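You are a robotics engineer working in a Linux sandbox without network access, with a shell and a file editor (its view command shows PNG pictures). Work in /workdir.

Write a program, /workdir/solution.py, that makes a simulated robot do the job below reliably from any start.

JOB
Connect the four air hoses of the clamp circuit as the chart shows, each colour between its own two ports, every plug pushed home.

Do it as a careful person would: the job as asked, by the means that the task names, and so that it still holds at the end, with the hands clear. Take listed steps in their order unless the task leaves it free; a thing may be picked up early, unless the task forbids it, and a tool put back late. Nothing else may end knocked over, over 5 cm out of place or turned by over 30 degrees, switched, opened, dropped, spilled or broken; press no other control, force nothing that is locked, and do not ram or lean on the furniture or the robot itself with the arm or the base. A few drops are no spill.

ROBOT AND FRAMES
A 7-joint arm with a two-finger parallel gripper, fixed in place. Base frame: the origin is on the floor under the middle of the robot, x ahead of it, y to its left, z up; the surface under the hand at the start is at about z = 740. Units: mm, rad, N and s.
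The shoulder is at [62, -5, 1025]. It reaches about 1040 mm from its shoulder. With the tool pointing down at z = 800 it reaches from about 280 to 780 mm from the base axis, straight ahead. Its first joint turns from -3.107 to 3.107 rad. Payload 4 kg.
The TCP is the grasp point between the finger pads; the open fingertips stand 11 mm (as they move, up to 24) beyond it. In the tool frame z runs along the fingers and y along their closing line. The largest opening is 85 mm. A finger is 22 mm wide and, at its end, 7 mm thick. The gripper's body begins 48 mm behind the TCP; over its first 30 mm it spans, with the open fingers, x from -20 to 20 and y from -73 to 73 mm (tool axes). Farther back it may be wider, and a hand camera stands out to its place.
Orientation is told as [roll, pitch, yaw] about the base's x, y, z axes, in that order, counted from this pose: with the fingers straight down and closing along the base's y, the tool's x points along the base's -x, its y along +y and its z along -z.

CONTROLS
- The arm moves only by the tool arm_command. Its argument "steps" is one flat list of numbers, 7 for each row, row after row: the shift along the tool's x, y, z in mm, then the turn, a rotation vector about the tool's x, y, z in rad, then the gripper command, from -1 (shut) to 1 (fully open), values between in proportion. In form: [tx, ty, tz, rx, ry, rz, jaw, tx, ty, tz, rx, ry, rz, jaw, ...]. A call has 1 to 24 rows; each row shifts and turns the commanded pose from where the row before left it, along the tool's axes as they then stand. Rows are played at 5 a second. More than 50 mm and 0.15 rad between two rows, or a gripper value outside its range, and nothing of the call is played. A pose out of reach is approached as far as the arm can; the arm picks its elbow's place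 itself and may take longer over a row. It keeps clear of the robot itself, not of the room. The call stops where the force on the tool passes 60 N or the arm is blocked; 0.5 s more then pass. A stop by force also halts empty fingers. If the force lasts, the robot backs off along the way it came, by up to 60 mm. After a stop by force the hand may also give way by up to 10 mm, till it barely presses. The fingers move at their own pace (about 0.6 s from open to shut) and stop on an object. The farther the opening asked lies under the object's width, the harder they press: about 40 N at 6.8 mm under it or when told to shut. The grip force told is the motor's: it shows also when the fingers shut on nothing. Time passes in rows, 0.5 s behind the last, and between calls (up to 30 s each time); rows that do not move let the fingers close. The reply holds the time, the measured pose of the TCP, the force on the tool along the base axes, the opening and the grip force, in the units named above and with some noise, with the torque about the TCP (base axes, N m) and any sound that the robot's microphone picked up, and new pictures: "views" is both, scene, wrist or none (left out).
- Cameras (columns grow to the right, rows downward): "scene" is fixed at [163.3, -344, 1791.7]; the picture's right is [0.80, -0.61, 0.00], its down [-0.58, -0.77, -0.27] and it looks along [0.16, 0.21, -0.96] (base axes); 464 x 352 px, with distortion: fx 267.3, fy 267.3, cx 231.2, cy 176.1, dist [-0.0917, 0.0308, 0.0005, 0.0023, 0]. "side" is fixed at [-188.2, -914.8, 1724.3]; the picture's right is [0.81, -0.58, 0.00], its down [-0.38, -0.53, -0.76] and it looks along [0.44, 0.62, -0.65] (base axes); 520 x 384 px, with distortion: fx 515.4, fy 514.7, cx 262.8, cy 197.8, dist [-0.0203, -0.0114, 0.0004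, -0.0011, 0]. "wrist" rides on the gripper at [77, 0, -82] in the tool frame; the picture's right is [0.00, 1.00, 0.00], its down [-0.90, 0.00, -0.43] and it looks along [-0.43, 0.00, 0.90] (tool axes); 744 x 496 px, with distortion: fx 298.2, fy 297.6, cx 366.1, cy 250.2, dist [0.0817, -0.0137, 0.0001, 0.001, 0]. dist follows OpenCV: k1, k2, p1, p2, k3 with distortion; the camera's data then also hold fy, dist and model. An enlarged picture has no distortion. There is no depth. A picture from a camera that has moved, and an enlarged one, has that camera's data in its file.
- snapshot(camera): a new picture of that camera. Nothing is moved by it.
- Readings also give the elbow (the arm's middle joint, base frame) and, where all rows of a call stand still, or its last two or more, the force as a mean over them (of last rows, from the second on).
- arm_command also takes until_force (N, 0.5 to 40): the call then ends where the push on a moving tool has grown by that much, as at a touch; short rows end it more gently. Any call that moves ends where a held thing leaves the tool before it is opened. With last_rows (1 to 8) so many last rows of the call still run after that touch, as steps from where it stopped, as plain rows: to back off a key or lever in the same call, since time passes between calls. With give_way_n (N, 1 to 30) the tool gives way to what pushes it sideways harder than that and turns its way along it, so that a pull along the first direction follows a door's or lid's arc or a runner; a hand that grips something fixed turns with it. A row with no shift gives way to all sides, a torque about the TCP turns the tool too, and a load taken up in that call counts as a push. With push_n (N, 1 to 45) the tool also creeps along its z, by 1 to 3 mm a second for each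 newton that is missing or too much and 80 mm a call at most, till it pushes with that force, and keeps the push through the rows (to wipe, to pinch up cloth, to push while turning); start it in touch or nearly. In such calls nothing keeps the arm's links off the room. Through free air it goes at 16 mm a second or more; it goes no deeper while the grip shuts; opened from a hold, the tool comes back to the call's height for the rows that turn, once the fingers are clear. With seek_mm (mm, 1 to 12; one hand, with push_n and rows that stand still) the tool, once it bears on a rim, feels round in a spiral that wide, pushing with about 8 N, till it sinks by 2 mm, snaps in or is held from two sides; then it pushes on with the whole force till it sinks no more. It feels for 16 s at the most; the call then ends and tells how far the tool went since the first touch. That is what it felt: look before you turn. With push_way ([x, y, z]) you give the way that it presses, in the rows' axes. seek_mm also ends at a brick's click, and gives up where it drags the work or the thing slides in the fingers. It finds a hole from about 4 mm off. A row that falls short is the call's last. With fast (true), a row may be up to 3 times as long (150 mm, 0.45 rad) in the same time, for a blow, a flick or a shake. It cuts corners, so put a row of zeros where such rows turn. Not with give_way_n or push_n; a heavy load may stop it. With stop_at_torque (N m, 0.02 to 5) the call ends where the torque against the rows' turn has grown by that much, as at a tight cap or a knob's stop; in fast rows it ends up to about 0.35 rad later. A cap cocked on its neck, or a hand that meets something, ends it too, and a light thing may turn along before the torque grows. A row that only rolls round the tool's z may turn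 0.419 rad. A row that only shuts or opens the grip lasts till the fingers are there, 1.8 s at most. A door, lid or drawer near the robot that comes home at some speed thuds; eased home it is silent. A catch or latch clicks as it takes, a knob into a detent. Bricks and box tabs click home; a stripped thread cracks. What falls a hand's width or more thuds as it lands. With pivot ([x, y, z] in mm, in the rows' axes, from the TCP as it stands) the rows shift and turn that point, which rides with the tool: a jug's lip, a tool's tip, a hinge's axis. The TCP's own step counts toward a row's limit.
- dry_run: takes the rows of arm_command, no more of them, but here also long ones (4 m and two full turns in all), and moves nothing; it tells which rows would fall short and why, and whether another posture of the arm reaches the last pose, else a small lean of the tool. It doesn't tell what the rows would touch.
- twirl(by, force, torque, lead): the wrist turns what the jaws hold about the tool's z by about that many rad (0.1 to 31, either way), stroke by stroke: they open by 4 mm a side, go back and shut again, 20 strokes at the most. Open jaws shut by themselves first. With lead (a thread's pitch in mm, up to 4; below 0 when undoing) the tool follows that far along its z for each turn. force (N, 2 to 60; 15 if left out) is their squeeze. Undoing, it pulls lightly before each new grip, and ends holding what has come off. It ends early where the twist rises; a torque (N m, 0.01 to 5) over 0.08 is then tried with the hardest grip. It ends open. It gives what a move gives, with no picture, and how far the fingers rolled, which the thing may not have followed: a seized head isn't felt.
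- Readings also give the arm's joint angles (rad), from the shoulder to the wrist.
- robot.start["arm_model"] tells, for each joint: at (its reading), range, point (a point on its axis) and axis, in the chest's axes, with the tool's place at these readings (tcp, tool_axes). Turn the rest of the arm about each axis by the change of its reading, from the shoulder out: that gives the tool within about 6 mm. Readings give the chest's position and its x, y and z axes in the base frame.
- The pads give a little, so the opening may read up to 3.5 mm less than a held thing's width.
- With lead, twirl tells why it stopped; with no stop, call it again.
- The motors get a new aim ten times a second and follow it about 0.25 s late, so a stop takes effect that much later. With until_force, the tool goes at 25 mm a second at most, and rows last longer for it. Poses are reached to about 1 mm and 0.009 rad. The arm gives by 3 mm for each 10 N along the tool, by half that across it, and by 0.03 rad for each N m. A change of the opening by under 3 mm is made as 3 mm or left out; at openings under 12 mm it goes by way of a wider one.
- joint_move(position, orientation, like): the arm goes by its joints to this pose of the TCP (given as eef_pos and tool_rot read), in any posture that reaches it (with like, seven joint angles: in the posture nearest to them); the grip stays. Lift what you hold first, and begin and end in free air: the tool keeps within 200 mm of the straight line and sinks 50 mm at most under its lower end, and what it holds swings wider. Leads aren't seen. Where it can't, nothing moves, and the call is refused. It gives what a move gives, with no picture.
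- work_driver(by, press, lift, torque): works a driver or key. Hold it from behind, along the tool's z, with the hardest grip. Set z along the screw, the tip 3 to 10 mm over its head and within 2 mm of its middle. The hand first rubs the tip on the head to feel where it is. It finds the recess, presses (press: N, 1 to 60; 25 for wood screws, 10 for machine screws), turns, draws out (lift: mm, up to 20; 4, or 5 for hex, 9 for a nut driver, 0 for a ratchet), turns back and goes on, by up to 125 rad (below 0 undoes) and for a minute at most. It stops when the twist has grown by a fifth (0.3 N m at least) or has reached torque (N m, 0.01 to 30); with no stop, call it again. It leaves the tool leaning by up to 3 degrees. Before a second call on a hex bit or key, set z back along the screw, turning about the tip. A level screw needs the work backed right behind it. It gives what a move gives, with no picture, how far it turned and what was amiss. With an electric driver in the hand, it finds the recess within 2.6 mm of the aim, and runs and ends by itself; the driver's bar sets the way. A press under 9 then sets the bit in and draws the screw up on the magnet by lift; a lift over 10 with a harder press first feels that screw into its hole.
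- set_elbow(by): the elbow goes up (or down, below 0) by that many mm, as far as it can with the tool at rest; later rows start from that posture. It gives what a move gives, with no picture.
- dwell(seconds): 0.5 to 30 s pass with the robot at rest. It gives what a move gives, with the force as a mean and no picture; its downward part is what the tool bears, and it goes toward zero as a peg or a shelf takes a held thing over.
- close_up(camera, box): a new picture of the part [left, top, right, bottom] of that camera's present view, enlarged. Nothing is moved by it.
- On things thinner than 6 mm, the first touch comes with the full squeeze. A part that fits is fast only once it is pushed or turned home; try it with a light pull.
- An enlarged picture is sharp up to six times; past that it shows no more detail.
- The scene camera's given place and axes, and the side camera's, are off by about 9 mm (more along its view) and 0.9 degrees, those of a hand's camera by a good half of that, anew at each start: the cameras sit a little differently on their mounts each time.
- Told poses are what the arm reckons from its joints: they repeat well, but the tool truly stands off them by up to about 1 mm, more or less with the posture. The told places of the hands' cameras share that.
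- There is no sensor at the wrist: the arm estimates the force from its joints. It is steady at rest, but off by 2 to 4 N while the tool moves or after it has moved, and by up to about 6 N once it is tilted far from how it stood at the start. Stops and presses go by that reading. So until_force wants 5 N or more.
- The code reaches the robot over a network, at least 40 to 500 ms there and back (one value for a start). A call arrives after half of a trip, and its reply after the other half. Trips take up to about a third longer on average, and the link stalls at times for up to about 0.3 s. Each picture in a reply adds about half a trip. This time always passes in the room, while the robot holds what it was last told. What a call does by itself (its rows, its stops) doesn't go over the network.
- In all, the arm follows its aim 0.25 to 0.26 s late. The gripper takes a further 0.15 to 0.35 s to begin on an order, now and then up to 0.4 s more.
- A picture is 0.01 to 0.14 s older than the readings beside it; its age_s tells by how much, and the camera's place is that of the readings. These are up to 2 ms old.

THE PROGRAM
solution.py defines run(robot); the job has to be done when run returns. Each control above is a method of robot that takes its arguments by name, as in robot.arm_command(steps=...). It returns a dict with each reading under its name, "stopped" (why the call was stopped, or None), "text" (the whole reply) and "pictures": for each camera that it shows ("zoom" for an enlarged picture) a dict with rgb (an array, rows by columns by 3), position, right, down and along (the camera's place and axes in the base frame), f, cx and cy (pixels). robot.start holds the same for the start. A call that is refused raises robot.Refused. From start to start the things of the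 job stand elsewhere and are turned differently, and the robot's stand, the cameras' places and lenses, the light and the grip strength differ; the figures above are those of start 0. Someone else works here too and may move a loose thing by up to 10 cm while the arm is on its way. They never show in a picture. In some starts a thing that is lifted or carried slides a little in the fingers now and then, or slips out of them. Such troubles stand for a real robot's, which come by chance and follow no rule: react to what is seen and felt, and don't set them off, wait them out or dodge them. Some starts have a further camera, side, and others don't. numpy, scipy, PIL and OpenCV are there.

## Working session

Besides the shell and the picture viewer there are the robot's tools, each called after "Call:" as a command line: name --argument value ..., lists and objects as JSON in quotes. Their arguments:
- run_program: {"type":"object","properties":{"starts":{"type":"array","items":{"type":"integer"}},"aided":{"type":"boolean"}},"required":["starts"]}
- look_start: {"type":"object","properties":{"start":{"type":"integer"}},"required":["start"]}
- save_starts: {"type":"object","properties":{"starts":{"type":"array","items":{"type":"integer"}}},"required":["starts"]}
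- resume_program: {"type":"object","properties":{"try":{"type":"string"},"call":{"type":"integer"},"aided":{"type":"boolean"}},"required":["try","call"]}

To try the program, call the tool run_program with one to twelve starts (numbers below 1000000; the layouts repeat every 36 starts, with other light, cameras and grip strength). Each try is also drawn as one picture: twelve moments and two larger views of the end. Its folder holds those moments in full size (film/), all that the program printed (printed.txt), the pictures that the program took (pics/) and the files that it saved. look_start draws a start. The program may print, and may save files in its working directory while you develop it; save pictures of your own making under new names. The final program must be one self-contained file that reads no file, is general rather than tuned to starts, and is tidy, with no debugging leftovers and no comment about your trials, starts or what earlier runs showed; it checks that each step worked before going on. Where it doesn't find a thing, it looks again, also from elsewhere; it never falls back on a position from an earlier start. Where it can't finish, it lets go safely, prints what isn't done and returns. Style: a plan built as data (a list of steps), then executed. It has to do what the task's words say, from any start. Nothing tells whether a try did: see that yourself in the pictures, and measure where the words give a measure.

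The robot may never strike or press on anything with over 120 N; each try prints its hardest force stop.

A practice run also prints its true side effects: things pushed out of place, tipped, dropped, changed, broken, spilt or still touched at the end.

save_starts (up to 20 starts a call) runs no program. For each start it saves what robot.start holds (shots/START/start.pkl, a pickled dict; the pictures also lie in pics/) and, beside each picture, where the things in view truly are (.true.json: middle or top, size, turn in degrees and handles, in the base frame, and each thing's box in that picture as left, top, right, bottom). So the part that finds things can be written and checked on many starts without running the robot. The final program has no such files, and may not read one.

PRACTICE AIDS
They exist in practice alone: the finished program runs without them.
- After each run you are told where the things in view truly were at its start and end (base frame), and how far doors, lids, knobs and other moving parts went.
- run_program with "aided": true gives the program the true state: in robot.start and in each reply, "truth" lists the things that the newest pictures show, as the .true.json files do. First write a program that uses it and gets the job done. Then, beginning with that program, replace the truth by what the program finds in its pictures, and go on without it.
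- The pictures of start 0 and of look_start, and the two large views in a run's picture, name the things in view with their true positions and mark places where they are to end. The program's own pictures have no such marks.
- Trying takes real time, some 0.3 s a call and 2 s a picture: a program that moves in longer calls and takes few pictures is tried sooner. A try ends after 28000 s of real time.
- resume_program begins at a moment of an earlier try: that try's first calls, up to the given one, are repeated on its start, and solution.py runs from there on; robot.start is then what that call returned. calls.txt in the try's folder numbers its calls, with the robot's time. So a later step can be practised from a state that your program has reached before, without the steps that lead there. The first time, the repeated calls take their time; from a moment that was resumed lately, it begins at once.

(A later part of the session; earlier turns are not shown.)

```bash
cd /workdir && cat src/g_job.py
```

```text
# ------------------------------------------------------------------ the job
CLEAR = 250.0                             # over the bench: higher than a connected hose can be lifted
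ON_SLEEVE, ON_HOSE = (12.5, 17.0), (1.0, 7.0)                          # what the opening reads
TRIES = 10                                # moves for each plug
# Where a stem is aimed, push after push: mm from the bore towards the hand and to its left.
AIMS = [(0, 0), (0, 0), (0, 0), (2.5, 0), (-2.5, 0), (0, 0), (5, 0), (-5, 0), (0, 2), (0, -2)]


class Job:
    """The steps of the job and what is known about the bench."""

    def __init__(self, robot):
        self.arm = Arm(robot)
        self.joints = self.arm.joints
        self.column = self.joints.points[1]
        self.room = None
        self.colours = None               # a hose's two ports -> its colour
        self.taken = self.held = None     # the gripped plug in the tool frame, when taken and when last seen
        self.trail = []                   # tool poses since the last pick
        self.hints = {}                   # colour -> where its loose plugs were last
        self.sweeps = {port: [] for port in PORTS}            # the sides from which it was swept

    # ---- getting about
    def travel(self, q, exactly=True):
        """Over the things on the bench to this posture."""
        arm, room = self.arm, self.room
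        count = 2 + int(np.abs(q - arm.q).max() / 0.12)
        line = self.joints.forward(np.linspace(arm.q, q, count))[0]
        line[0] = arm.tool
        for height in (200, 170, 140) if room else ():
            over = line.copy()
            over[:, 2, 3] = over[:, 2, 3].clip(room.bench + height)
            way = cut_up([line[0], *over, line[-1]], 45, 0.14)
            trail, margin = self.joints.follow(arm.q[None], way[None])
            if (margin[0] > min(0.02, self.joints.margin(arm.q) - 0.02) and np.abs(trail[0, -1] - q).max() < 1.3
                    and np.min(room.clearance(way[2::2], arm.opening), initial=99) > 15
                    and room.arm_clearance(self.joints.forward(trail[0])[1]).min() > 8):
                arm.move(*way, stride=46)
                break
        if gap(arm.tool, line[-1])[0] > 10 or np.abs(arm.q - q).max() > (0.15 if exactly else 0.7):
            if not arm.swing(q):
                raise Trouble("the arm did not get where it was sent")

    def go_to_see(self, target, lean, distance, roll=None):
        """Brings the camera to look at the target, leaning from straight down. Tells whether it can."""
        rolls = (bearing(target - self.column) if roll is None else roll) + np.array([0, 0.4, -0.4, 0.9, -0.9])
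        for share in (1.0, 0.7, 0.4):
            direction = unit(share * np.r_[lean, 0] - UP)
            goals = np.array([self.arm.sight_pose(target, direction, distance, r) for r in rolls])
            if self.room and self.room.seated:
                goals[:, :3, 3] += np.outer((self.room.bench + 190 - goals[:, 2, 3]).clip(0), direction / direction[2])
            options = []
            for swivel in SWIVELS:
                q, margin = self.joints.solve(goals, swivel)
                cost = np.abs(rolls - rolls[0]) + abs(swivel) + 3 * (0.3 - margin).clip(0)
                options += [(cost[i], i, q[i]) for i in np.nonzero(margin > 0.08)[0]]
            for _, i, q in sorted(options, key=lambda option: option[0]):
                if not self.room or np.min(self.room.clearance(goals[i:i + 1], self.arm.opening)) > 25:
                    self.travel(q, exactly=False)
                    return True
        return False

    def rise(self, touch=TOUCH):
        """Straight up over the hoses. Tells whether nothing held the hand back."""
        arm = self.arm
        arm.move(raised(arm.tool, max(0, self.room.bench + CLEAR - arm.tool[2, 3])), stride=15, touch=touch)
        return not arm.held_back

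    def withdraw(self, back=0):
        """Opens the fingers a little, draws them back so far and goes up; sideways first if a hose lies over them."""
        arm, room = self.arm, self.room
        arm.grip(GRIP_OPENING)
        if arm.tool[2, 3] > room.bench + CLEAR - 10:
            return
        if back:
            arm.move(shifted(arm.tool, -back * arm.tool[:3, 2]), stride=12, touch=SNAG)
        low = backed(arm.tool, 25)
        arm.move(low, stride=15, touch=TOUCH)
        if not arm.held_back and self.rise():
            return
        slack = raised(low, max(-20, arm.tool[2, 3] - low[2, 3] - 30))
        for angle in bearing(-low[:3, 2]) + np.array([0.5, 0, -0.5, 1]) * np.pi:
            way = np.array([shifted(slack, far * heading(angle)) for far in range(0, 131, 10)])
            free = np.minimum(*room.clearance(way, GRIP_OPENING)) > 4
            arm.move(slack, stride=15, touch=SNAG)
            arm.move(way[free[1:].cumprod().sum()], stride=15, touch=TOUCH)
            aside = arm.tool
            if not arm.held_back and self.rise():
                return
            arm.move(aside, stride=15, touch=SNAG)
        arm.move(slack, stride=15, touch=SNAG)
        self.rise(touch=40)

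    # ---- the board
    def survey(self):
        """Finds the board and calibrates the hand camera on its ports."""
        ahead = 0.5 * bearing(self.arm.tool[:3, 3]) - 0.2
        for turned, radius in itertools.product((0, -0.6, 0.6, -1.2, 1.2), (460, 600)):
            if self.go_to_see(radius * heading(ahead + turned) + BENCH_Z * UP, (0, 0), 400):
                views = [self.arm.look()]
                board, count = match_board(ring_places(views[0], BENCH_Z + PORT_HEIGHT))
                if count >= 5 and self.measure_board(board, views):
                    return
                self.room = None
        raise Trouble("the board was not found")

    def measure_board(self, board, views):
        self.room = Room(board, {}, self.column)
        for place, lean, distance, roll in SURVEY_VIEWS:
            if self.go_to_see(carried(board, place), board[:2, :2] @ lean, distance, bearing(board[:3, 0]) + roll):
                views.append(self.arm.look())
        result = calibrate(views, board, self.joints)
        if result is None:
            return False
        self.arm.fix, self.arm.offsets, board, ports = result
        self.room = room = Room(board, ports, self.column)
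        for colour in HUES:
            self.take_hint(colour, views[::-1])
            flat = np.concatenate([view.at_height(Tint(view, colour, board).ridge(), room.bench + HOSE_RADIUS)
                                   for view in views[-2:]])
            room.hoses[colour] = thinned(flat[room.is_open(flat, 10) & (room.distance(flat, False) > 15)])
        return True

    def read_chart(self):
        """Learns from the chart's legend which colour goes between which ports."""
        board = self.room.board
        middle = carried(board, np.mean(list(LEGEND.values()), axis=0))
        for lean, distance in itertools.product(((0.4, 0), (0.4, 0.4), (0.4, -0.4)), (330, 420)):
            if self.go_to_see(middle, board[:2, :2] @ lean, distance, bearing(board[:3, 0])):
                self.colours = read_legend(self.arm.look(), board)
                if self.colours:
                    return
        raise Trouble("the chart could not be read")

    # ---- finding plugs
    def take_hint(self, colour, views):
        """Notes where the first of the views that shows loose plugs of this colour has them."""
        room = self.room
        for view in views:
            pixels = Tint(view, colour, room.board).blobs(room.bench + 10)
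            for port in room.seated:
                seated = room.home(port).middle
                pixels = pixels[np.linalg.norm(pixels - view.pixels(seated), axis=1) * view.depth(seated) / view.f[0] > 13]
            places = view.at_height(pixels, room.bench + 10)
            if len(places := places[room.is_open(places)]):
                self.hints[colour] = places[np.linalg.norm(places - places[0], axis=1) < 150].mean(axis=0)
                return True
        return False

    def observe(self, target, slant=0.33):
        """Looks at the target from three sides and learns how the hoses lie there. Gives each colour's tints."""
        room, out, views = self.room, (target - self.column)[:2], []
        for angle in (2.1, 0, -2.1):
            lean = unit(out) * np.clip((np.linalg.norm(out) - 520) / 800, -0.3, 0.3)
            if self.go_to_see(target, lean + slant * heading(bearing(out) + angle)[:2], 300):
                views.append(self.arm.look_closely(target, 150))
        tints = {colour: [Tint(view, colour, room.board) for view in views] for colour in HUES}
        for colour, cloud in room.hoses.items() if len(views) > 1 else ():
            in_sight = np.all([view.shows(view.pixels(cloud)) for view in views], axis=0)
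            cloud = np.r_[cloud[~in_sight], hose_points(tints[colour], room.board)]
            room.hoses[colour] = cloud[room.is_open(cloud)]
        return tints

    def loose_plugs(self, tints):
        room = self.room
        return [room.settled(plug) for plug in find_plugs(tints, room.board)
                if not any(room.stands_in(plug, port) for port in room.seated)]

    def locate(self, colour, anchor):
        """The loose plugs of this colour, none if only its hose is seen, and the pictures' tints."""
        room = self.room
        for search in [None, None, *SEARCH_VIEWS]:
            if search and self.go_to_see(carried(room.board, search), (0, 0), 420):
                self.take_hint(colour, [self.arm.look()])
            if colour not in self.hints:
                continue
            tints = self.observe(self.hints.pop(colour))
            if plugs := self.loose_plugs(tints[colour])[:2 if anchor is None else 1]:
                self.hints[colour] = np.mean([plug.middle for plug in plugs], axis=0)
                room.loose = [plug for other in HUES if other != colour for plug in self.loose_plugs(tints[other])]
                for plug in plugs:
                    cloud = room.hoses[colour]
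                    room.hoses[colour] = cloud[rod_distance(cloud, plug.at(-15), plug.at(20)) > 13]
                return plugs, tints[colour]
            if not search:
                self.take_hint(colour, [tint.view for tint in tints[colour]])
        if anchor is not None:
            self.observe(anchor)
        if len(cloud := room.hoses[colour]) < 20:
            raise Trouble("it was not found")
        self.observe(cloud.mean(axis=0))
        return [], []

    def inspect(self, planner):
        """Tells whether both plugs of a hose are home. One that stands too high is pushed again."""
        room, colour = self.room, planner.colour
        tints = self.observe(np.mean([room.home(port).middle for port in planner.ports], axis=0), slant=0.95)[colour]
        if not tints:
            raise Trouble("its ports cannot be looked at")
        for port in planner.ports:
            height = height_over(room.home(port), tints)
            self.hints[colour] = room.home(port).middle
            if height is None:
                del room.seated[port]
                raise Trouble(f"its plug is not in {port}")
            if height > 2.5:
                self.seat(planner, port, Job.free_and_push, height)
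                return False
        return True

    # ---- handling a plug
    def pick(self, colour, grasp, tints=()):
        """Takes the hose or the plug; a plug that was found in these tints gets a last look from just over it."""
        arm, room = self.arm, self.room
        arm.opening = GRIP_OPENING
        self.travel(grasp.q_high)
        if not arm.move(backed(grasp.tool, HOVER), stride=25):
            raise Trouble("the way down to it is blocked")
        goal = backed(grasp.tool, -1.5 if grasp.stub else 0)
        if tints and not grasp.stub:
            close = Tint(arm.look_closely(grasp.plug.middle, 35), colour, room.board)
            plug, _ = fit_sleeve(grasp.plug, [*tints, close, close], (3, 1.5, 1))
            if agreement(plug, close) < 0.6:                  # nudged since the first look
                plug, _ = fit_sleeve(grasp.plug, [close], (6, 3, 1.5, 1), level=True)
            if agreement(plug, close) < 0.4 or plug.off(grasp.plug)[0] > 7:
                raise Trouble("the plug is not seen where it was")
            goal = pose_holding(grasp.held, room.settled(plug), grasp.side)
        arm.move(backed(goal, 14))
        arm.move(goal, stride=5, touch=TOUCH)
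        if gap(arm.tool, goal)[0] > 4:
            raise Trouble("the fingers met something on the way down")
        arm.tare()
        arm.grip(0)
        short = (goal[:3, 3] - arm.tool[:3, 3]) @ goal[:3, :3]
        self.held = self.taken = Plug(grasp.held.middle + short * [1, 0, 1], grasp.held.axis)
        self.check_grip(ON_HOSE if grasp.stub else ON_SLEEVE)
        self.trail = [arm.tool]
        room.hoses[colour] = np.zeros((0, 3))

    def check_grip(self, widths=ON_SLEEVE):
        if not widths[0] < self.arm.reading["grip_width"] < widths[1]:
            raise Trouble("it is not between the fingers as it should be")

    def carry(self, colour, grasp, way):
        """Along the way, as long as the grip holds and the hose runs free."""
        for leg in np.split(way, range(LEG - 2, len(way), LEG)):
            arrived = self.arm.move(*leg, stride=28, touch=SNAG)
            self.hints[colour] = np.r_[carried(self.arm.tool, grasp.held.middle)[:2], self.room.bench + 10]
            self.check_grip(ON_HOSE if grasp.stub else ON_SLEEVE)
            if not arrived:
                raise Trouble("it caught on something")
            self.trail += list(leg)

    def look_at_held(self, colour):
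        """Measures the plug between the fingers. Gives the picture, or None if the plug is hidden."""
        self.check_grip()
        view = self.arm.look_closely(carried(self.arm.tool, self.taken.at(9)), 42)
        held = measure_held(self.taken, self.arm.tool_in(view), Tint(view, colour, self.room.board))
        self.held = held or self.held
        if self.held.off(self.taken)[1] > 0.5:
            raise Trouble("the plug has turned in the fingers")
        return held and view

    def bore_in(self, view, port):
        """The port's place, moved onto the line on which the picture shows its bore."""
        place = self.room.ports[port]
        pixel = view and bore_pixel(view, brass(view), place, 3)
        if pixel is None:
            return place
        ray = view.rays([pixel])[0]
        return view.eye + ray * ((place - view.eye) @ ray)

    def relax(self):
        """Takes the load off the plug."""
        for _ in range(4):
            if np.linalg.norm(self.arm.load * [0.5, 0.5, 1]) > 4:
                self.arm.nudge(self.arm.load * [0.2, 0.2, 0.45])
        self.check_grip()

    def press(self, bore):
        """Pushes straight down till the plug snaps home, taking out side forces. Tells how deep the stem got."""
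        arm, push, before = self.arm, 0, self.arm.snapped
        for _ in range(30):
            arm.nudge(np.r_[0.25 * arm.load[:2], -4 if push < 20 else -2.5])
            push, depth = arm.load[2], bore[2] - carried(arm.tool, self.held.at(STEM_END))[2]
            missed = (push > 12 and depth < 1) or (push > 28 and depth < 4)
            if arm.snapped > before or missed or arm.strained or depth > STEM_LENGTH + 2.5 or arm.reading["stopped"]:
                break
        self.relax()
        if not arm.snapped and depth > STEM_LENGTH and push < 4:
            raise Trouble("the stem is not where it should be")
        return depth

    def pull_out(self):
        """Draws the held plug out of its port, taking out side forces."""
        arm, start = self.arm, self.arm.tool[2, 3]
        for _ in range(24):
            arm.nudge(np.r_[0.25 * arm.load[:2], 4])
            if arm.tool[2, 3] > start + STEM_LENGTH + 4 or arm.strained:
                break
        self.relax()
        if arm.tool[2, 3] < start + STEM_LENGTH:
            raise Trouble("its plug sticks half way")

    def stem_pose(self, place, side):
        """The tool pose with the held plug's stem ending here, and the plug as upright as there is room for."""
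        for share in (1.0, 0.6, 0.3, 0.0):
            axis = share * self.held.axis + (1 - share) * self.taken.axis
            tool = pose_holding(Plug(self.held.at(STEM_END), axis), Plug(place, -UP), side)
            if self.room.clearance(raised(tool, -20)[None], HOLD_OPENING)[1][0] > 4:
                break
        return tool

    def hoses_over(self, place, radius):
        """The hose points that a plug would meet as it comes down to this place."""
        cloud = self.room.cloud()
        return cloud[rod_distance(cloud, place + 8 * UP, place + 50 * UP) < radius]

    def sweep(self, port, side):
        """Brings the stem down beside the port and across its top, to push hoses off it. Each time from a new side."""
        arm, top, options = self.arm, self.room.ports[port], []
        on_top, runs = self.stem_pose(top, side), stretches(self.hoses_over(top, 22))
        for angle, far, past in itertools.product(AZIMUTHS[::2], (32, 18), (30, 12)):
            way = [shifted(on_top, out * heading(angle) + height * UP)
                   for out, height in ((0, 50), (far, 50), (far, 25), (far, 1.5), (0, 1.5), (-past, 1.5))]
            fingers, rest = self.room.clearance(np.array(way), HOLD_OPENING)
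            if fingers.min() > 1 and rest.min() > 4:
                cost = len(self.hoses_over(top + far * heading(angle), 18)) - (far + past) / 4
                cost += 6 * sum(abs(direction @ heading(angle)) for _, direction in runs)
                cost += 25 * sum(max(0, np.cos(angle - old)) for old in self.sweeps[port])
                options.append((cost, angle, way))
        if options:
            _, angle, way = min(options, key=lambda option: option[0])
            self.sweeps[port].append(angle)
            arm.move(*way, stride=8, touch=TOUCH)
            arm.move(raised(arm.tool, 4), raised(on_top, 7), stride=8, touch=TOUCH)

    # ---- three ways to push a plug home
    def insert(self, planner, port, height):
        """From over the port: aims the stem at the bore and pushes. If it stuck at some height before, sweeps first."""
        arm, colour, bore, side = self.arm, planner.colour, self.room.ports[port], -self.arm.tool[:3, 2]
        towards, arm.snapped = unit(side * [1, 1, 0]), False
        self.look_at_held(colour)
        for count, (further, aside) in enumerate(AIMS):
            if count % 3 == 2 or (count == 0 and (height or len(self.hoses_over(bore, 12)) > 1)):
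                self.sweep(port, side)
            arm.move(self.stem_pose(bore + 7 * UP, side), stride=12, touch=10)
            bore = self.bore_in(self.look_at_held(colour), port)
            aim = bore + further * towards + aside * np.cross(UP, towards) + 3 * UP
            arm.settle(self.stem_pose(aim, side))
            arm.tare()
            depth = self.press(bore)
            if arm.snapped:
                return
            if depth > 4 and self.look_at_held(colour) is not None:
                sleeve = self.held.moved(arm.tool).at(SLEEVE_HALF) - bore
                if np.linalg.norm(sleeve[:2]) < 3.5 and sleeve[2] < STEM_LENGTH - 3:
                    return
            arm.move(raised(arm.tool, max(0, depth) + 4), stride=12)
        raise Trouble("the stem did not find the bore")

    def insert_again(self, planner, port, height):
        """From round a plug that stands so far above its home: takes it, draws it out and inserts it."""
        arm = self.arm
        arm.settle(raised(pose_holding(self.taken, self.room.home(port), -arm.tool[:3, 2]), np.clip(height, 0, 7)))
        arm.tare()
        arm.grip(0)
        self.held = self.taken
        self.check_grip()
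        self.pull_out()
        self.insert(planner, port, height)

    def free_and_push(self, planner, port, height):
        """For a plug that stands so far above its home: swings out a hose that lies under it, takes it and pushes."""
        top = self.room.ports[port]
        self.withdraw(back=45)
        self.observe(top, slant=0.5)
        grasp = planner.finishing(port, height)
        if move := planner.freeing(port):
            with contextlib.suppress(Trouble):
                self.pick(planner.colour, move.grasp)
                self.arm.move(*move.way[1:], stride=20, touch=SNAG)
                self.arm.move(move.way[2], stride=20, touch=SNAG)
            self.withdraw()
        self.pick(planner.colour, grasp)
        self.press(top)

    def let_go(self, colour, port):
        """Opens the fingers round a plug in this port. Tells how far it stands above its home, if that is seen."""
        self.arm.grip(GRIP_OPENING)
        home = self.room.home(port)
        self.hints[colour], self.trail = home.middle, []
        return height_over(home, [Tint(self.arm.look_closely(home.at(5), 42), colour, self.room.board)])

    def seat(self, planner, port, first, height=0):
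        """Pushes a plug in the first way and then in others, till it has snapped home and stays down."""
        arm, seated = self.arm, self.room.seated
        for push in [first, *REMEDIES]:
            arm.snapped = bool(seated.pop(port, None))
            try:
                push(self, planner, port, height)
            finally:
                if arm.snapped:
                    seated[port] = planner.colour
            height = self.let_go(planner.colour, port) or 3 * (not arm.snapped)
            if port in seated and height < 2:
                planner.forget()
                return self.withdraw(back=45)
        raise Trouble(f"its plug does not go home in {port}")

    # ---- connecting a hose
    def lay_down(self, goal):
        """Sets down what is held and opens as far as there is room, so that the hose cannot wedge it in the fingers."""
        arm = self.arm
        arm.move(goal, stride=6, touch=TOUCH)
        self.trail = []
        roomy = [opening for opening in (55, 45, 35) if np.min(self.room.clearance(raised(arm.tool, 3)[None], opening)) > 2]
        arm.grip(max(roomy, default=GRIP_OPENING))
        arm.move(backed(arm.tool, 30), stride=15, touch=TOUCH)

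    def put_back(self, colour):
        """Takes what the fingers still hold back to where it lay."""
        if self.trail and self.arm.reading["grip_width"] > ON_HOSE[0]:
            start = self.trail[0]
            if self.arm.move(*self.trail[:0:-1], backed(start, 25), touch=SNAG):
                self.hints[colour] = start[:3, 3]
                self.lay_down(raised(start, 1))
        self.trail = []

    def advance(self, planner):
        """Brings a plug of the planner's hose home, or to a better place for that."""
        colour = planner.colour
        plugs, tints = self.locate(colour, planner.anchor)
        for plug, port in itertools.product(plugs, planner.free_ports):
            if self.room.stands_in(plug, port) and abs(plug.axis[2]) > 0.9:
                return self.seat(planner, port, Job.free_and_push, plug.middle[2] - self.room.home(port).middle[2])
        move = planner.next_move(plugs)
        if move is None and planner.anchor is not None:
            self.observe(planner.anchor - 40 * UP)
            move = planner.tugging()
        if move is None:
            raise Trouble("it lies where it cannot be taken")
        self.pick(colour, move.grasp, tints)
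        if move.port is None:
            self.carry(colour, move.grasp, move.way[2:-4])
            self.lay_down(move.way[-1])
        else:
            self.carry(colour, move.grasp, move.way[2:-LEG])
            planner.seatings.append((move.port, bearing(-move.way[-1, :3, 2])))
            self.seat(planner, move.port, Job.insert)
        if move.spot:
            self.hints[colour] = move.spot.middle

    def connect(self, *ports):
        """Sees to it that the hose for these two ports has a plug home in each."""
        colour = self.colours[ports]
        planner = Planner(self.room, self.joints, colour, ports)
        for _ in range(2 * TRIES):
            try:
                if planner.free_ports:
                    self.advance(planner)
                elif self.inspect(planner):
                    return
            except Trouble as trouble:
                print(f"{colour} hose: {trouble}")
                self.put_back(colour)
            self.withdraw()
            if planner.rounds >= TRIES:
                break
        raise Trouble(f"the {colour} hose is not connected")


# Looks at the board: place and lean in the board frame, the camera's distance and roll.
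SURVEY_VIEWS = [((40, -40, 58), (0, 0), 230, 0), ((40, -40, 58), (0, 0.5), 230, 1.5), ((40, -40, 58), (0.5, 0), 230, 0),
                ((40, -40, 58), (0, -0.5), 230, -1.5), ((0, 220, 0), (0.1, 0), 360, 0), ((0, -320, 0), (0.1, 0), 360, 0)]
SEARCH_VIEWS = [(0, -50, 0), (0, -350, 0), (0, 250, 0), (150, -50, 0), (100, -500, 0), (100, 380, 0)]

# For a plug that is in its port and has not snapped home.
REMEDIES = 3 * [Job.insert_again, Job.free_and_push]

# The second round looks at every hose again and mends what the later ones disturbed.
PLAN = [(Job.survey,), (Job.read_chart,), *[(Job.connect, *ports) for ports in 2 * [*LEGEND]], (Job.withdraw,)]


def run(robot):
    job, undone = Job(robot), {}
    for step in PLAN:
        action, *arguments = step
        try:
            action(job, *arguments)
            undone.pop(step, None)
        except Trouble as trouble:
            undone[step] = trouble
            if job.colours is None:
                break
    print("Not done: " + "; ".join(map(str, undone.values())) if undone else "All four hoses are connected.")
```

```bash
cd /workdir && cat src/f_plan.py
```

```text
# ------------------------------------------------------------------ planning
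HOVER, HIGH = 32.0, 110.0                 # the last look before a grasp; the way down to it
LEAN_COSTS = {35: 0.0, 45: 0.1, 55: 0.6, 70: 0.2, 90: 0.0, 110: 0.2}   # degrees between fingers and plug
SEATING_LEANS = (35, 45, 55)
AZIMUTHS = np.radians(np.arange(-180, 180, 15))
HANG, HANG_OUT = 250.0, 55.0              # how far a free plug hangs under its upright mate, and away from the hand
TOUCHDOWN = 205.0                         # how far from its mate's port that plug is set down
# How that plug may come to lie: its distance from the port, and how far it turns the way its hose is wound.
LANDINGS = [(168, 0.6), (160, 0.4), (160, 0.8)]
# Ways to lift a free hose: a cost, and how far along, upright and swung the plug is when its mate hangs free.
LIFTS = [(0, 0, 0.8, 0), (0.1, 0, 0.8, 0.6), (0.3, 0.5, 0.8, 0.6), (0.4, 0.5, 0.45, 0.3)]
SPOTS = [*itertools.product((-105, 185), range(-420, 330, 45)),        # free bench round the board
         *itertools.product((-50, 5, 60, 115), (-420, -375, -330, 235, 280, 325))]
# Stations of a tug at a hose: its rise from the seated end, and how far it is levelled and swung by then.
TUG = [(0.2, 0.5, 0), (0.8, 1, 0), (0.8, 1, 0.5), (0.8, 1, 1), (0.4, 1, 1), (0, 1, 1)]
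OVER_PORT = 45.0                          # a carried plug arrives this far over its home
LEG = 5                                   # poses for each leg of a way
FORESIGHT, NO_PROSPECT = 0.3, 2.5         # how much the next move's cost counts; the cost of having no next move
OUT_OF_ORDER = 2.5                        # the cost of beginning with a hose's second port

# The tool's way from the grasp on; the port it ends at, if any; where a loose plug will then lie.
Move = collections.namedtuple("Move", "cost way grasp port spot")
# A route for a plug: stations(plug, azimuth of the hand); the bearing of the plug's mate from the port; how far
# that bearing turns on the way, if the mate is home; else where it will lie, and the sign of the winding for that.
Route = collections.namedtuple("Route", "cost port stations outward sweep spot sense")


def held_plug(lean, bite):
    """A plug in the tool frame whose axis passes this far inside the pads' leading corner."""
    sin, cos = np.sin(np.radians(lean)), np.cos(np.radians(lean))
    axis, inward = np.array([sin, 0, cos]), np.array([cos, 0, -sin])
    on_axis = np.array([-np.copysign(PAD_HALF, cos), 0, fingertip(HOLD_OPENING)]) + bite * inward
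    on_pads = bite * abs(cos) / -sin, min(bite * sin / abs(cos), (2 * PAD_HALF - bite * abs(cos)) / sin)
    return Plug(on_axis + (np.sign(cos) * np.mean(on_pads) + 2 * (lean in SEATING_LEANS)) * axis, axis)


def pose_holding(held, plug, side):
    """The tool pose that puts the held plug here, with the camera to this side of it."""
    inward = across(held.axis, np.array([held.axis[2], 0, -held.axis[0]]))
    side = across(plug.axis, side)
    axes = (np.stack([plug.axis, side, np.cross(plug.axis, side)], axis=1)
            @ np.stack([held.axis, inward, np.cross(held.axis, inward)]))
    return pose(axes, plug.middle - axes @ held.middle)


class Grasp:
    """A way to take a plug, or its hose stub mm behind it; side is where the camera is."""

    def __init__(self, plug, lean, bite, side, stub=0.0):
        self.plug, self.side, self.stub, self.held = plug, side, stub, held_plug(lean, bite)
        self.tool = pose_holding(self.held, plug, side)
        self.cost = 0.05 * (10 - bite) + LEAN_COSTS[lean] + 0.5 * abs(self.tool[2, 1]) + stub / 100
        self.q = self.q_high = None


def sides_of(plug):
    """Directions square to the plug from which a hand can come down on it."""
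    top, rolls = across(plug.axis), AZIMUTHS[:, None]
    sides = np.cos(rolls) * top + np.sin(rolls) * np.cross(plug.axis, top)
    return sides[np.abs(np.cross(sides, plug.axis)[:, 2]) < 0.6]


def raised(poses, height):
    poses = np.array(poses)
    poses[..., 2, 3] += height
    return poses


def backed(tools, distance):
    """Tool poses drawn back upwards in the plane between the fingers."""
    tools = np.array(tools)
    closing = tools[..., :3, 1]
    tools[..., :3, 3] += distance * unit(UP - closing * closing[..., 2:])
    return tools


def in_legs(poses):
    """The way from the first of the poses through the others."""
    return np.concatenate([between(A, B, np.arange(1, LEG + 1) / LEG) for A, B in itertools.pairwise(poses)])


def azimuth_of(tool, held):
    """To which side of the plug the hand is once the plug is stood upright the shortest way."""
    stand = Rotation.align_vectors([-UP], [tool[:3, :3] @ held.axis])[0].as_matrix()
    return bearing(-stand @ tool[:3, 2])


def both_ways(angle):
    """The turns, of up to 4 rad, that come to this angle."""
    short = wrap(angle)
    return [way for way in (short, short - np.copysign(2 * np.pi, short)) if abs(way) < 4]


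def winding(route, azimuth, swing):
    """How far the hose ends up wound round a hand that starts at this azimuth; at 0 it falls away from it."""
    if route.sweep is None:
        return wrap(route.outward - azimuth - swing - np.pi)
    return wrap(route.outward - route.sweep - azimuth - np.pi) + route.sweep - swing


def carry_way(grasp, route, azimuth, swing):
    """Tool poses that take the held plug through the route's stations.

    A station is a place for the plug, how far it is upright by then and how far it is swung."""
    stand = Rotation.align_vectors([-UP], [grasp.plug.axis])[0].as_rotvec()
    stations = [(grasp.plug.middle, 0, 0), (grasp.plug.middle + 45 * UP, 0, 0), *route.stations(grasp.plug, azimuth)]
    table = np.array([[*place, upright, swung] for place, upright, swung in stations])
    table = np.concatenate([np.linspace(a, b, LEG + 1)[1:] for a, b in zip(table, table[1:])])
    way = np.tile(np.eye(4), (len(table), 1, 1))
    way[:, :3, :3] = turn(table[:, 4:] * swing * UP) @ turn(table[:, 3:4] * stand) @ grasp.tool[:3, :3]
    way[:, :3, 3] = table[:, :3] - way[:, :3, :3] @ grasp.held.middle
    return way


class Planner:
    """Grasps and ways for one hose. It shuns what it has tried since the last plug went home."""

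    def __init__(self, room, joints, colour, ports):
        self.room, self.joints, self.colour, self.ports = room, joints, colour, ports
        self.known_costs = {}             # seat costs worked out in this round
        self.routes = []                  # for a free hose, in this round
        self.forget()

    def forget(self):
        self.rounds = 0                   # plans asked for
        self.taken = []                   # grasps
        self.laid = []                    # spots
        self.seatings = []                # ports and the hand's azimuth there

    @property
    def free_ports(self):
        return [port for port in self.ports if port not in self.room.seated]

    @property
    def anchor(self):
        """Where the hose leaves its seated plug, or None."""
        return next((self.room.home(port).at(FERRULE_END) for port in self.ports if port in self.room.seated), None)

    def next_move(self, plugs):
        """Seats one of the loose plugs; else lays one where it is easier to take; else drags the hose there."""
        self.rounds += 1
        self.known_costs = {}
        self.routes = [route for port in self.ports if self.anchor is None for route in self.laying_routes(port)]
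        fresh = [plug for plug in plugs if sum(plug.off(g.plug)[0] < 10 for g in self.taken) < 2]
        move = self.seating(self.plug_grasps(fresh, plugs, SEATING_LEANS))
        if move is None or (self.anchor is None and move.cost > 4 and len(self.laid) < 2):
            shift = self.shifting(self.plug_grasps(fresh, plugs, LEAN_COSTS))
            if move is None or (shift and self.prospect([shift.spot]) < FORESIGHT * (move.cost - 1.5)):
                move = shift or self.shifting(self.hose_grasps(plugs))
        return self.noted(move)

    def noted(self, move):
        if move:
            self.taken.append(move.grasp)
            self.laid += [move.spot] if move.spot and move.port is None else []
        return move

    # ---- grasps
    def workable(self, grasps, cloud):
        """Those of the grasps that are free and in reach, one for each posture, cheapest first."""
        room, joints = self.room, self.joints
        grasps = [g for g in grasps if g.tool[2, 2] < -0.45]
        for g in grasps:
            g.cost += sum(far < 10 and turned < 0.35 for far, turned in (gap(g.tool, old.tool) for old in self.taken))
        tools = np.array([g.tool for g in grasps]).reshape(-1, 4, 4)
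        for back, opening in ((0, GRIP_OPENING), (0, HOLD_OPENING), (14, GRIP_OPENING), (HOVER, GRIP_OPENING),
                              (65, GRIP_OPENING)):
            if not grasps:
                return []
            fingers, rest = room.clearance(backed(tools, back), opening)
            pinched, brushed = brushing(cloud, backed(tools, back), opening)
            costs = (0.06 * (5 - fingers).clip(0) + 0.03 * (12 - rest).clip(0)
                     + 0.25 * pinched.clip(0, 4) + 0.02 * brushed.clip(0, 15))
            for g, cost in zip(grasps, costs):
                g.cost += cost
            free = (fingers > 0.5) & (rest > 4)
            grasps, tools = list(itertools.compress(grasps, free)), tools[free]
        found = []
        ways = raised(np.repeat(backed(tools, HOVER)[:, None], 4, axis=1), np.linspace(0, HIGH, 4))
        for swivel in SWIVELS if grasps else []:
            low, margin = joints.solve(tools, swivel)
            trail, on_the_way = joints.follow(low, ways)
            margin = np.minimum(margin, on_the_way)
            free = (margin > 0.08) & (room.arm_clearance(joints.forward(low)[1]) > 8)
            for i in np.nonzero(free)[0]:
                g = copy.copy(grasps[i])
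                g.q, g.q_high = low[i], trail[i, -1]
                g.cost += 0.3 * abs(swivel) + 3 * max(0, 0.3 - margin[i])
                found.append(g)
        return sorted(found, key=lambda g: g.cost)

    def acceptable(self, grasps, others):
        """The workable grasps, with these plugs in the way too; the more rounds, the less choosy."""
        loose, self.room.loose = self.room.loose, self.room.loose + others
        grasps = self.workable(grasps, self.room.cloud())
        self.room.loose = loose
        return [g for g in grasps if g.cost < 1.5 + 0.5 * self.rounds + g.stub / 100]

    def plug_grasps(self, wanted, plugs, leans):
        grasps = []
        for plug in wanted:
            grasps += self.acceptable([Grasp(plug, *how) for how in itertools.product(leans, (7, 10), sides_of(plug))],
                                      [mate for mate in plugs if mate is not plug])
        return sorted(grasps, key=lambda g: g.cost)

    def hose_grasps(self, plugs):
        """Grasps on the hose near a loose plug, or near where it runs out of sight."""
        cloud, anchor, grasps = self.room.hoses[self.colour], self.anchor, []
        if not len(cloud):
            return []
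        farthest = cloud[np.linalg.norm(cloud - (cloud.mean(axis=0) if anchor is None else anchor), axis=1).argmax()]
        ends = [plug.at(FERRULE_END) for plug in plugs] or [farthest]
        for middle, direction in stretches(cloud):
            to_end = min((end - middle for end in ends), key=np.linalg.norm)
            hold = self.room.settled(Plug(middle, direction * np.copysign(1, direction @ to_end)), HOSE_RADIUS)
            stub = np.linalg.norm(to_end) - FERRULE_END + (0 if plugs else 30)
            if 40 < stub < (170 if anchor is None else 130):
                grasps += [Grasp(hold, *how, stub) for how in itertools.product((70, 90, 110), (2, 7), sides_of(hold))]
        return self.acceptable(grasps, plugs)

    def ease(self, plugs):
        """For each of these lying plugs, the cost of the best plain leaning grasp (3 if there is none)."""
        costs = {id(plug): 3.0 for plug in plugs}
        grasps = [Grasp(plug, lean, 7, UP) for plug in plugs for lean in (35, 45)]
        for g in self.workable(grasps, self.room.cloud(but=self.colour)):
            costs[id(g.plug)] = min(costs[id(g.plug)], g.cost)
        return np.array(list(costs.values()))

    def clutter(self, a, b):
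        """A cost for the other hoses round the line from a to b."""
        return 0.03 * min(30, np.sum(rod_distance(self.room.cloud(but=self.colour), a, b) < 40))

    def prospect(self, spots):
        """A cost for seating a plug that may lie on any of these spots."""
        costs = []
        for spot in spots:
            grasps = [Grasp(spot, lean, 7, UP) for lean in SEATING_LEANS]
            move = self.seating(self.workable(grasps, self.room.cloud(but=self.colour)), patience=400)
            costs.append(min(FORESIGHT * move.cost, NO_PROSPECT) if move else NO_PROSPECT)
        return np.mean(costs)

    def first_workable(self, moves):
        """The cheapest move that the arm can follow without touching anything. Their ways come as functions."""
        room, joints = self.room, self.joints
        moves = sorted(moves, key=lambda move: move.cost)
        for start in range(0, len(moves), 100):
            some = moves[start:start + 100]
            ways = np.array([move.way() for move in some])
            trails, margins = joints.follow(np.array([move.grasp.q for move in some]), ways)
            for i in np.argsort([move.cost for move in some] + 3 * (0.3 - margins).clip(0)):
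                if margins[i] > 0.08 and room.arm_clearance(joints.forward(trails[i])[1]).min() > 8:
                    fingers, rest = room.clearance(ways[i, 2:-3], HOLD_OPENING)
                    if fingers.min() > 1 and rest.min() > 5:
                        return some[i]._replace(way=ways[i])
        return None

    # ---- to a port
    def seat_costs(self, held, port):
        """What it costs to push the held plug home with the hand at each azimuth (inf: no room)."""
        room, cloud = self.room, self.room.cloud(but=self.colour)
        tools = np.array([pose_holding(held, room.home(port), heading(a)) for a in AZIMUTHS])
        cost = np.zeros(len(tools))
        for height, back, opening in ((-2, 0, HOLD_OPENING), (0, 0, GRIP_OPENING), (0, 25, GRIP_OPENING),
                                      (25, 0, HOLD_OPENING), (50, 0, HOLD_OPENING), (75, 0, HOLD_OPENING)):
            poses = raised(tools, height)
            poses[:, :3, 3] -= back * poses[:, :3, 2]
            fingers, rest = room.clearance(poses, opening)
            pinched, brushed = brushing(cloud, poses, opening)
            cost += 0.06 * (12 - rest).clip(0) + 0.15 * pinched.clip(0, 6) + 0.03 * brushed.clip(0, 20)
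            cost[(fingers < -4) | (rest < 5)] = np.inf
        over = room.home(port).at(-10)
        cost += [0.1 * min(7, np.sum(rod_distance(cloud, over, over + 125 * heading(a)) < 25)) for a in AZIMUTHS]
        for other in room.seated:                             # a plug between the camera and the port
            cost += [2.5 * ramp(rod_distance(room.home(other).at(-10), over, over + 125 * heading(a)), 16, 8)
                     for a in AZIMUTHS]
        for old_port, azimuth in self.seatings:
            cost += (old_port == port) & (np.abs(wrap(AZIMUTHS - azimuth)) < 0.5)
        return cost

    def arrival(self, port, height, upright=1):
        home = self.room.home(port).middle
        return [(home + height * UP, upright, 1), (home + OVER_PORT * UP, 1, 1), (home, 1, 1)]

    def tethered_stations(self, port, halfway, late, plug, _):
        """For a plug whose mate is home: up, across and down. If late, it is stood upright only over the port."""
        bench = self.room.bench
        return [(np.r_[plug.middle[:2], max(bench + 130, plug.middle[2] + 55)], 0.4 if late else 0.3, 0),
                (np.r_[halfway[:2], bench + 190], 0.5 if late else 0.8, 0.5),
                *self.arrival(port, 110, 0.7 if late else 1)]

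    def tethered_routes(self, plug):
        """For a plug whose mate is home: routes that pass the mate on either side."""
        port, = self.free_ports
        first, last = self.anchor - plug.middle, self.anchor - self.room.ports[port]
        routes = []
        for sweep, late in itertools.product(both_ways(bearing(last) - bearing(first)), (False, True)):
            radius = max(70, np.cos(sweep / 2) * np.linalg.norm([first[:2], last[:2]], axis=1).mean())
            halfway = self.anchor - radius * heading(bearing(first) + sweep / 2)
            stations = functools.partial(self.tethered_stations, port, halfway, late)
            cost = 0.3 * max(0, abs(sweep) - np.pi) + 0.2 * late
            routes.append(Route(cost, port, stations, bearing(last), sweep, None, 0))
        return routes

    def laying_stations(self, port, tip, early, upright, swung, plug, azimuth):
        """Up till the mate hangs free, across, down with the mate at tip, and to the port."""
        start, foot = (np.r_[place[:2], self.room.bench] for place in (plug.middle, self.room.ports[port]))
        down = tip + HANG_OUT * heading(azimuth)
        return [(start + 0.3 * early * (down - start) + 200 * UP, upright - 0.4, 0.2 * swung),
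                (start + early * (down - start) + (HANG + 150) * UP, upright, swung),
                (down + (HANG + 150) * UP, 1, 0.9), (down + HANG * UP, 1, 1),
                ((down + foot) / 2 + 190 * UP, 1, 1), *self.arrival(port, 75)]

    def laying_routes(self, port):
        """For a free hose: routes to this port on which the other plug comes to lie on the bench, easy to take."""
        room, foot = self.room, np.r_[self.room.ports[port][:2], self.room.bench]
        ways = [(a, sense) for a in np.radians(np.arange(0, 360, 10)) for sense in (1, -1)
                if room.is_open(foot + TOUCHDOWN * heading(a), 32)
                and room.distance(foot + np.outer((165, TOUCHDOWN), heading(a)), False).min() > 30]
        mates = [[Plug(foot + far * heading(a) + SLEEVE_RADIUS * UP, heading(a + sense * turned))
                  for far, turned in LANDINGS] for a, sense in ways]
        room.seated[port] = self.colour
        costs = self.ease(sum(mates, [])).reshape(-1, len(LANDINGS)).mean(axis=1)
        costs += [self.clutter(foot + 60 * heading(a), foot + TOUCHDOWN * heading(a)) for a, _ in ways]
        costs += OUT_OF_ORDER * self.ports.index(port)
        routes = []
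        for i in np.argsort(costs):
            angle, sense = ways[i]
            if all(route.sense != sense or abs(wrap(route.outward - angle)) > 0.45 for route in routes):
                cost, tip = costs[i] + self.prospect(mates[i][1:]), foot + TOUCHDOWN * heading(angle)
                for extra, *lift in LIFTS:
                    stations = functools.partial(self.laying_stations, port, tip, *lift)
                    routes.append(Route(cost + extra, port, stations, angle, None, mates[i][0], sense))
        del room.seated[port]
        return routes

    def finishing(self, port, height):
        """A grasp on the plug that stands in this port, so far above its home."""
        self.rounds += 1
        room, cloud = self.room, self.room.cloud()
        plug = Plug(room.home(port).at(-np.clip(height, 3, 7)), -UP)
        grasps = [Grasp(plug, lean, 7, heading(a)) for lean in SEATING_LEANS for a in AZIMUTHS]
        for g, cost in zip(grasps, np.ravel([self.seat_costs(held_plug(lean, 7), port) for lean in SEATING_LEANS])):
            g.cost += min(cost, 10)
        grasps = self.workable(grasps, cloud[rod_distance(cloud, plug.at(-25), plug.at(20)) > 13])
        if not grasps:
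            raise Trouble(f"its plug in {port} cannot be taken")
        self.taken.append(grasps[0])
        return grasps[0]

    def freeing(self, port):
        """The move that swings a hose out from under the plug in this port, or None."""
        room, moves = self.room, []
        plug, top = room.home(port), room.ports[port] + HOSE_RADIUS * UP
        for colour, cloud in room.hoses.items():
            cloud = cloud[rod_distance(cloud, plug.at(-50), plug.at(30)) > 11]
            if (out := passing_side(cloud, top)) is None:
                continue
            ends = [room.home(other).at(-40) for other in room.seated if room.seated[other] == colour]
            grasps = []
            for hold in itertools.starmap(Plug, stretches(cloud)):
                stub, spoke = np.linalg.norm(hold.middle - top), unit(hold.middle - top)
                if 20 < stub < 65 and spoke[2] < 0.6 and abs(spoke @ hold.axis) > 0.6:
                    grasps += [Grasp(hold, lean, 5, side, stub) for lean in (70, 90, 110) for side in sides_of(hold)]
            for g in self.acceptable(grasps, [plug]):
                spoke = g.plug.middle - top
                swings = turn(np.outer(np.linspace(0, 1.3, 2 * LEG).clip(0, 1), np.sign(np.cross(spoke, out)) * UP))
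                way = np.array([pose(swing, top - swing @ (top - pull * unit(spoke))) @ g.tool
                                for swing, pull in zip(swings, np.linspace(-12, 12, 2 * LEG).clip(0))])
                end = max(ends, key=lambda end: end @ spoke, default=top)
                slack = np.diff(np.linalg.norm([carried(tool, g.held.middle) - end for tool in way[[0, -1]]], axis=1))
                moves.append(Move(g.cost + g.stub / 30 + max(0, *slack) / 8, way.copy, g, None, None))
        return self.noted(self.first_workable(moves))

    def seating(self, grasps, patience=8000):
        """The cheapest move that takes a plug to a free port, out of no more than so many."""
        if not grasps:
            return None
        routes, moves = self.routes if self.anchor is None else self.tethered_routes(grasps[0].plug), []
        for grasp, route in itertools.product(grasps[:14], routes):
            key = (route.port, *grasp.held.middle, *self.room.seated)
            if key not in self.known_costs:
                self.known_costs[key] = self.seat_costs(grasp.held, route.port)
            start = azimuth_of(grasp.tool, grasp.held)
            for azimuth, cost in zip(AZIMUTHS, self.known_costs[key] + grasp.cost + route.cost):
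                for swing in both_ways(azimuth - start):
                    wound = winding(route, start, swing)
                    wound = wound * route.sense or abs(wound)
                    if np.isfinite(cost) and 0.1 * abs(route.sense) <= wound < 2.0 + 0.1 * self.rounds:
                        way = functools.partial(carry_way, grasp, route, azimuth, swing)
                        moves.append(Move(cost + 0.15 * abs(swing) + 0.5 * max(0, wound - 1.2),
                                          way, grasp, route.port, route.spot))
        return self.first_workable(moves[::1 + len(moves) // patience])

    # ---- to a better place on the bench
    def shift_way(self, grasp, spot):
        """Tool poses that lay a plug on the spot: stem first if it is held itself, else trailing its hose."""
        level = Rotation.align_vectors([unit(grasp.plug.axis * [1, 1, 0])], [grasp.plug.axis])[0].as_matrix()
        axes = turn(wrap(bearing(spot.axis) - bearing(grasp.plug.axis)) * UP) @ level @ grasp.tool[:3, :3]
        laid, top = pose(axes, spot.at(-grasp.stub) - axes @ grasp.held.middle), 125 + 0.8 * grasp.stub
        way = [grasp.tool, backed(grasp.tool, 45), raised(grasp.tool, max(55, top - grasp.plug.middle[2] + spot.middle[2]))]
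        if grasp.stub:
            ahead = shifted(laid, (grasp.stub + 25) * spot.axis)
            way += [raised(ahead, top), raised(ahead, grasp.stub + 20), raised(laid, 20), raised(laid, 8)]
        else:
            way += [shifted(laid, top * UP - 50 * spot.axis), raised(laid, 30), raised(laid, 1.5)]
        way = in_legs(way)
        if grasp.stub and self.anchor is not None:
            out = way[:, :3, 3] + way[:, :3, :3] @ grasp.held.middle - self.anchor
            tether = max(HOSE_LENGTH - 20 - 1.2 * grasp.stub, np.linalg.norm(grasp.plug.middle - self.anchor))
            way[:, :3, 3] -= unit(out) * (np.linalg.norm(out, axis=1, keepdims=True) - tether).clip(0)
        return way

    def shifting(self, grasps):
        """The cheapest move that lays a plug where it is easy to take."""
        if not grasps:
            return None
        room, anchor = self.room, self.anchor
        spots = [Plug([x, y, SLEEVE_RADIUS], heading(a)).moved(room.board) for x, y in SPOTS for a in AZIMUTHS[::2]]
        if anchor is None:
            spots = [spot for spot in spots if spot.off(grasps[0].plug)[0] < 300 and room.is_open(spot.middle, 110)]
        else:
            spots = [spot for spot in spots
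                     if np.linalg.norm(out := spot.at(FERRULE_END) - anchor) < 190 and unit(out) @ spot.axis > -0.2]
        spots = [spot for spot in spots if room.distance(spot.middle[None], False)[0] >= room.REACH]
        eases, ranked, moves = self.ease(spots), [], []
        for spot, cost in zip(spots, eases):
            beside = [c for other, c in zip(spots, eases) if other.off(spot)[0] < 1 and other.off(spot)[1] < 0.6]
            cost += np.mean(beside) + self.clutter(spot.at(-90), spot.at(30))
            cost += sum(far < 50 and turned < 0.8 for far, turned in map(spot.off, [grasps[0].plug, *self.laid]))
            if anchor is not None:                            # a bent hose turns the plug when it is let go
                cost += max(0, 0.4 - unit(spot.middle - anchor) @ spot.axis)
            far, turned = grasps[0].plug.off(spot)
            ranked.append((cost + far / 300 + 0.25 * turned, spot))
        for rank, (cost, spot) in enumerate(sorted(ranked, key=lambda entry: entry[0])):
            turned = [Plug(spot.middle, turn(a * UP) @ spot.axis) for a in ([0] if anchor is None else [0.35, -0.35])]
            cost += self.prospect(turned) if rank * len(turned) < 32 else NO_PROSPECT
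            moves += [Move(g.cost + cost, functools.partial(self.shift_way, g, spot), g, None, spot) for g in grasps[:8]]
        return self.first_workable(moves)

    def tug_way(self, grasp, swing, level):
        """Tool poses that lift the held hose, level it by this share, swing it round its seated end and lower it."""
        out, way = grasp.plug.middle - self.anchor, [grasp.tool]
        tilt = level * Rotation.align_vectors([unit(out * [1, 1, 0])], [grasp.plug.axis])[0].as_rotvec()
        for rise, tilted, swung in TUG:
            axes = turn(swung * swing * UP) @ turn(tilted * tilt) @ grasp.tool[:3, :3]
            spoke = np.cos(rise) * heading(bearing(out) + swung * swing) + np.sin(rise) * UP
            way.append(pose(axes, self.anchor + 1.1 * np.linalg.norm(out) * spoke - axes @ grasp.held.middle))
        return in_legs(way)

    def tugging(self):
        """For a plug that cannot be got at: the cheapest move that drags it away by the far part of its hose."""
        room, anchor, grasps, moves = self.room, self.anchor, [], []
        for middle, direction in stretches(room.hoses[self.colour]):
            if 45 < (far := np.linalg.norm(middle - anchor)) < 140:
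                hold = Plug(middle, direction * np.copysign(1, direction @ (middle - anchor)))
                grasps += [Grasp(hold, lean, 5, side, HOSE_LENGTH - 1.2 * far)
                           for lean in (35, 55, 70, 90) for side in sides_of(hold)]
        for g, angle, level in itertools.product(self.acceptable(grasps, [])[:80:4], AZIMUTHS, (1, 0.5, 0)):
            out = g.plug.middle - anchor
            swing, far = wrap(angle - bearing(out)), 0.75 * np.linalg.norm(out) + 50
            spot = Plug(np.r_[anchor[:2], room.bench + SLEEVE_RADIUS] + far * heading(angle), heading(angle))
            cost = g.cost + 0.4 * abs(swing) - level - 0.08 * room.distance(spot.middle[None], False)[0]
            cost += sum(spot.off(old)[0] < 50 for old in self.laid)
            moves.append(Move(cost, functools.partial(self.tug_way, g, swing, level), g, None, spot))
        return self.noted(self.first_workable(moves))
```

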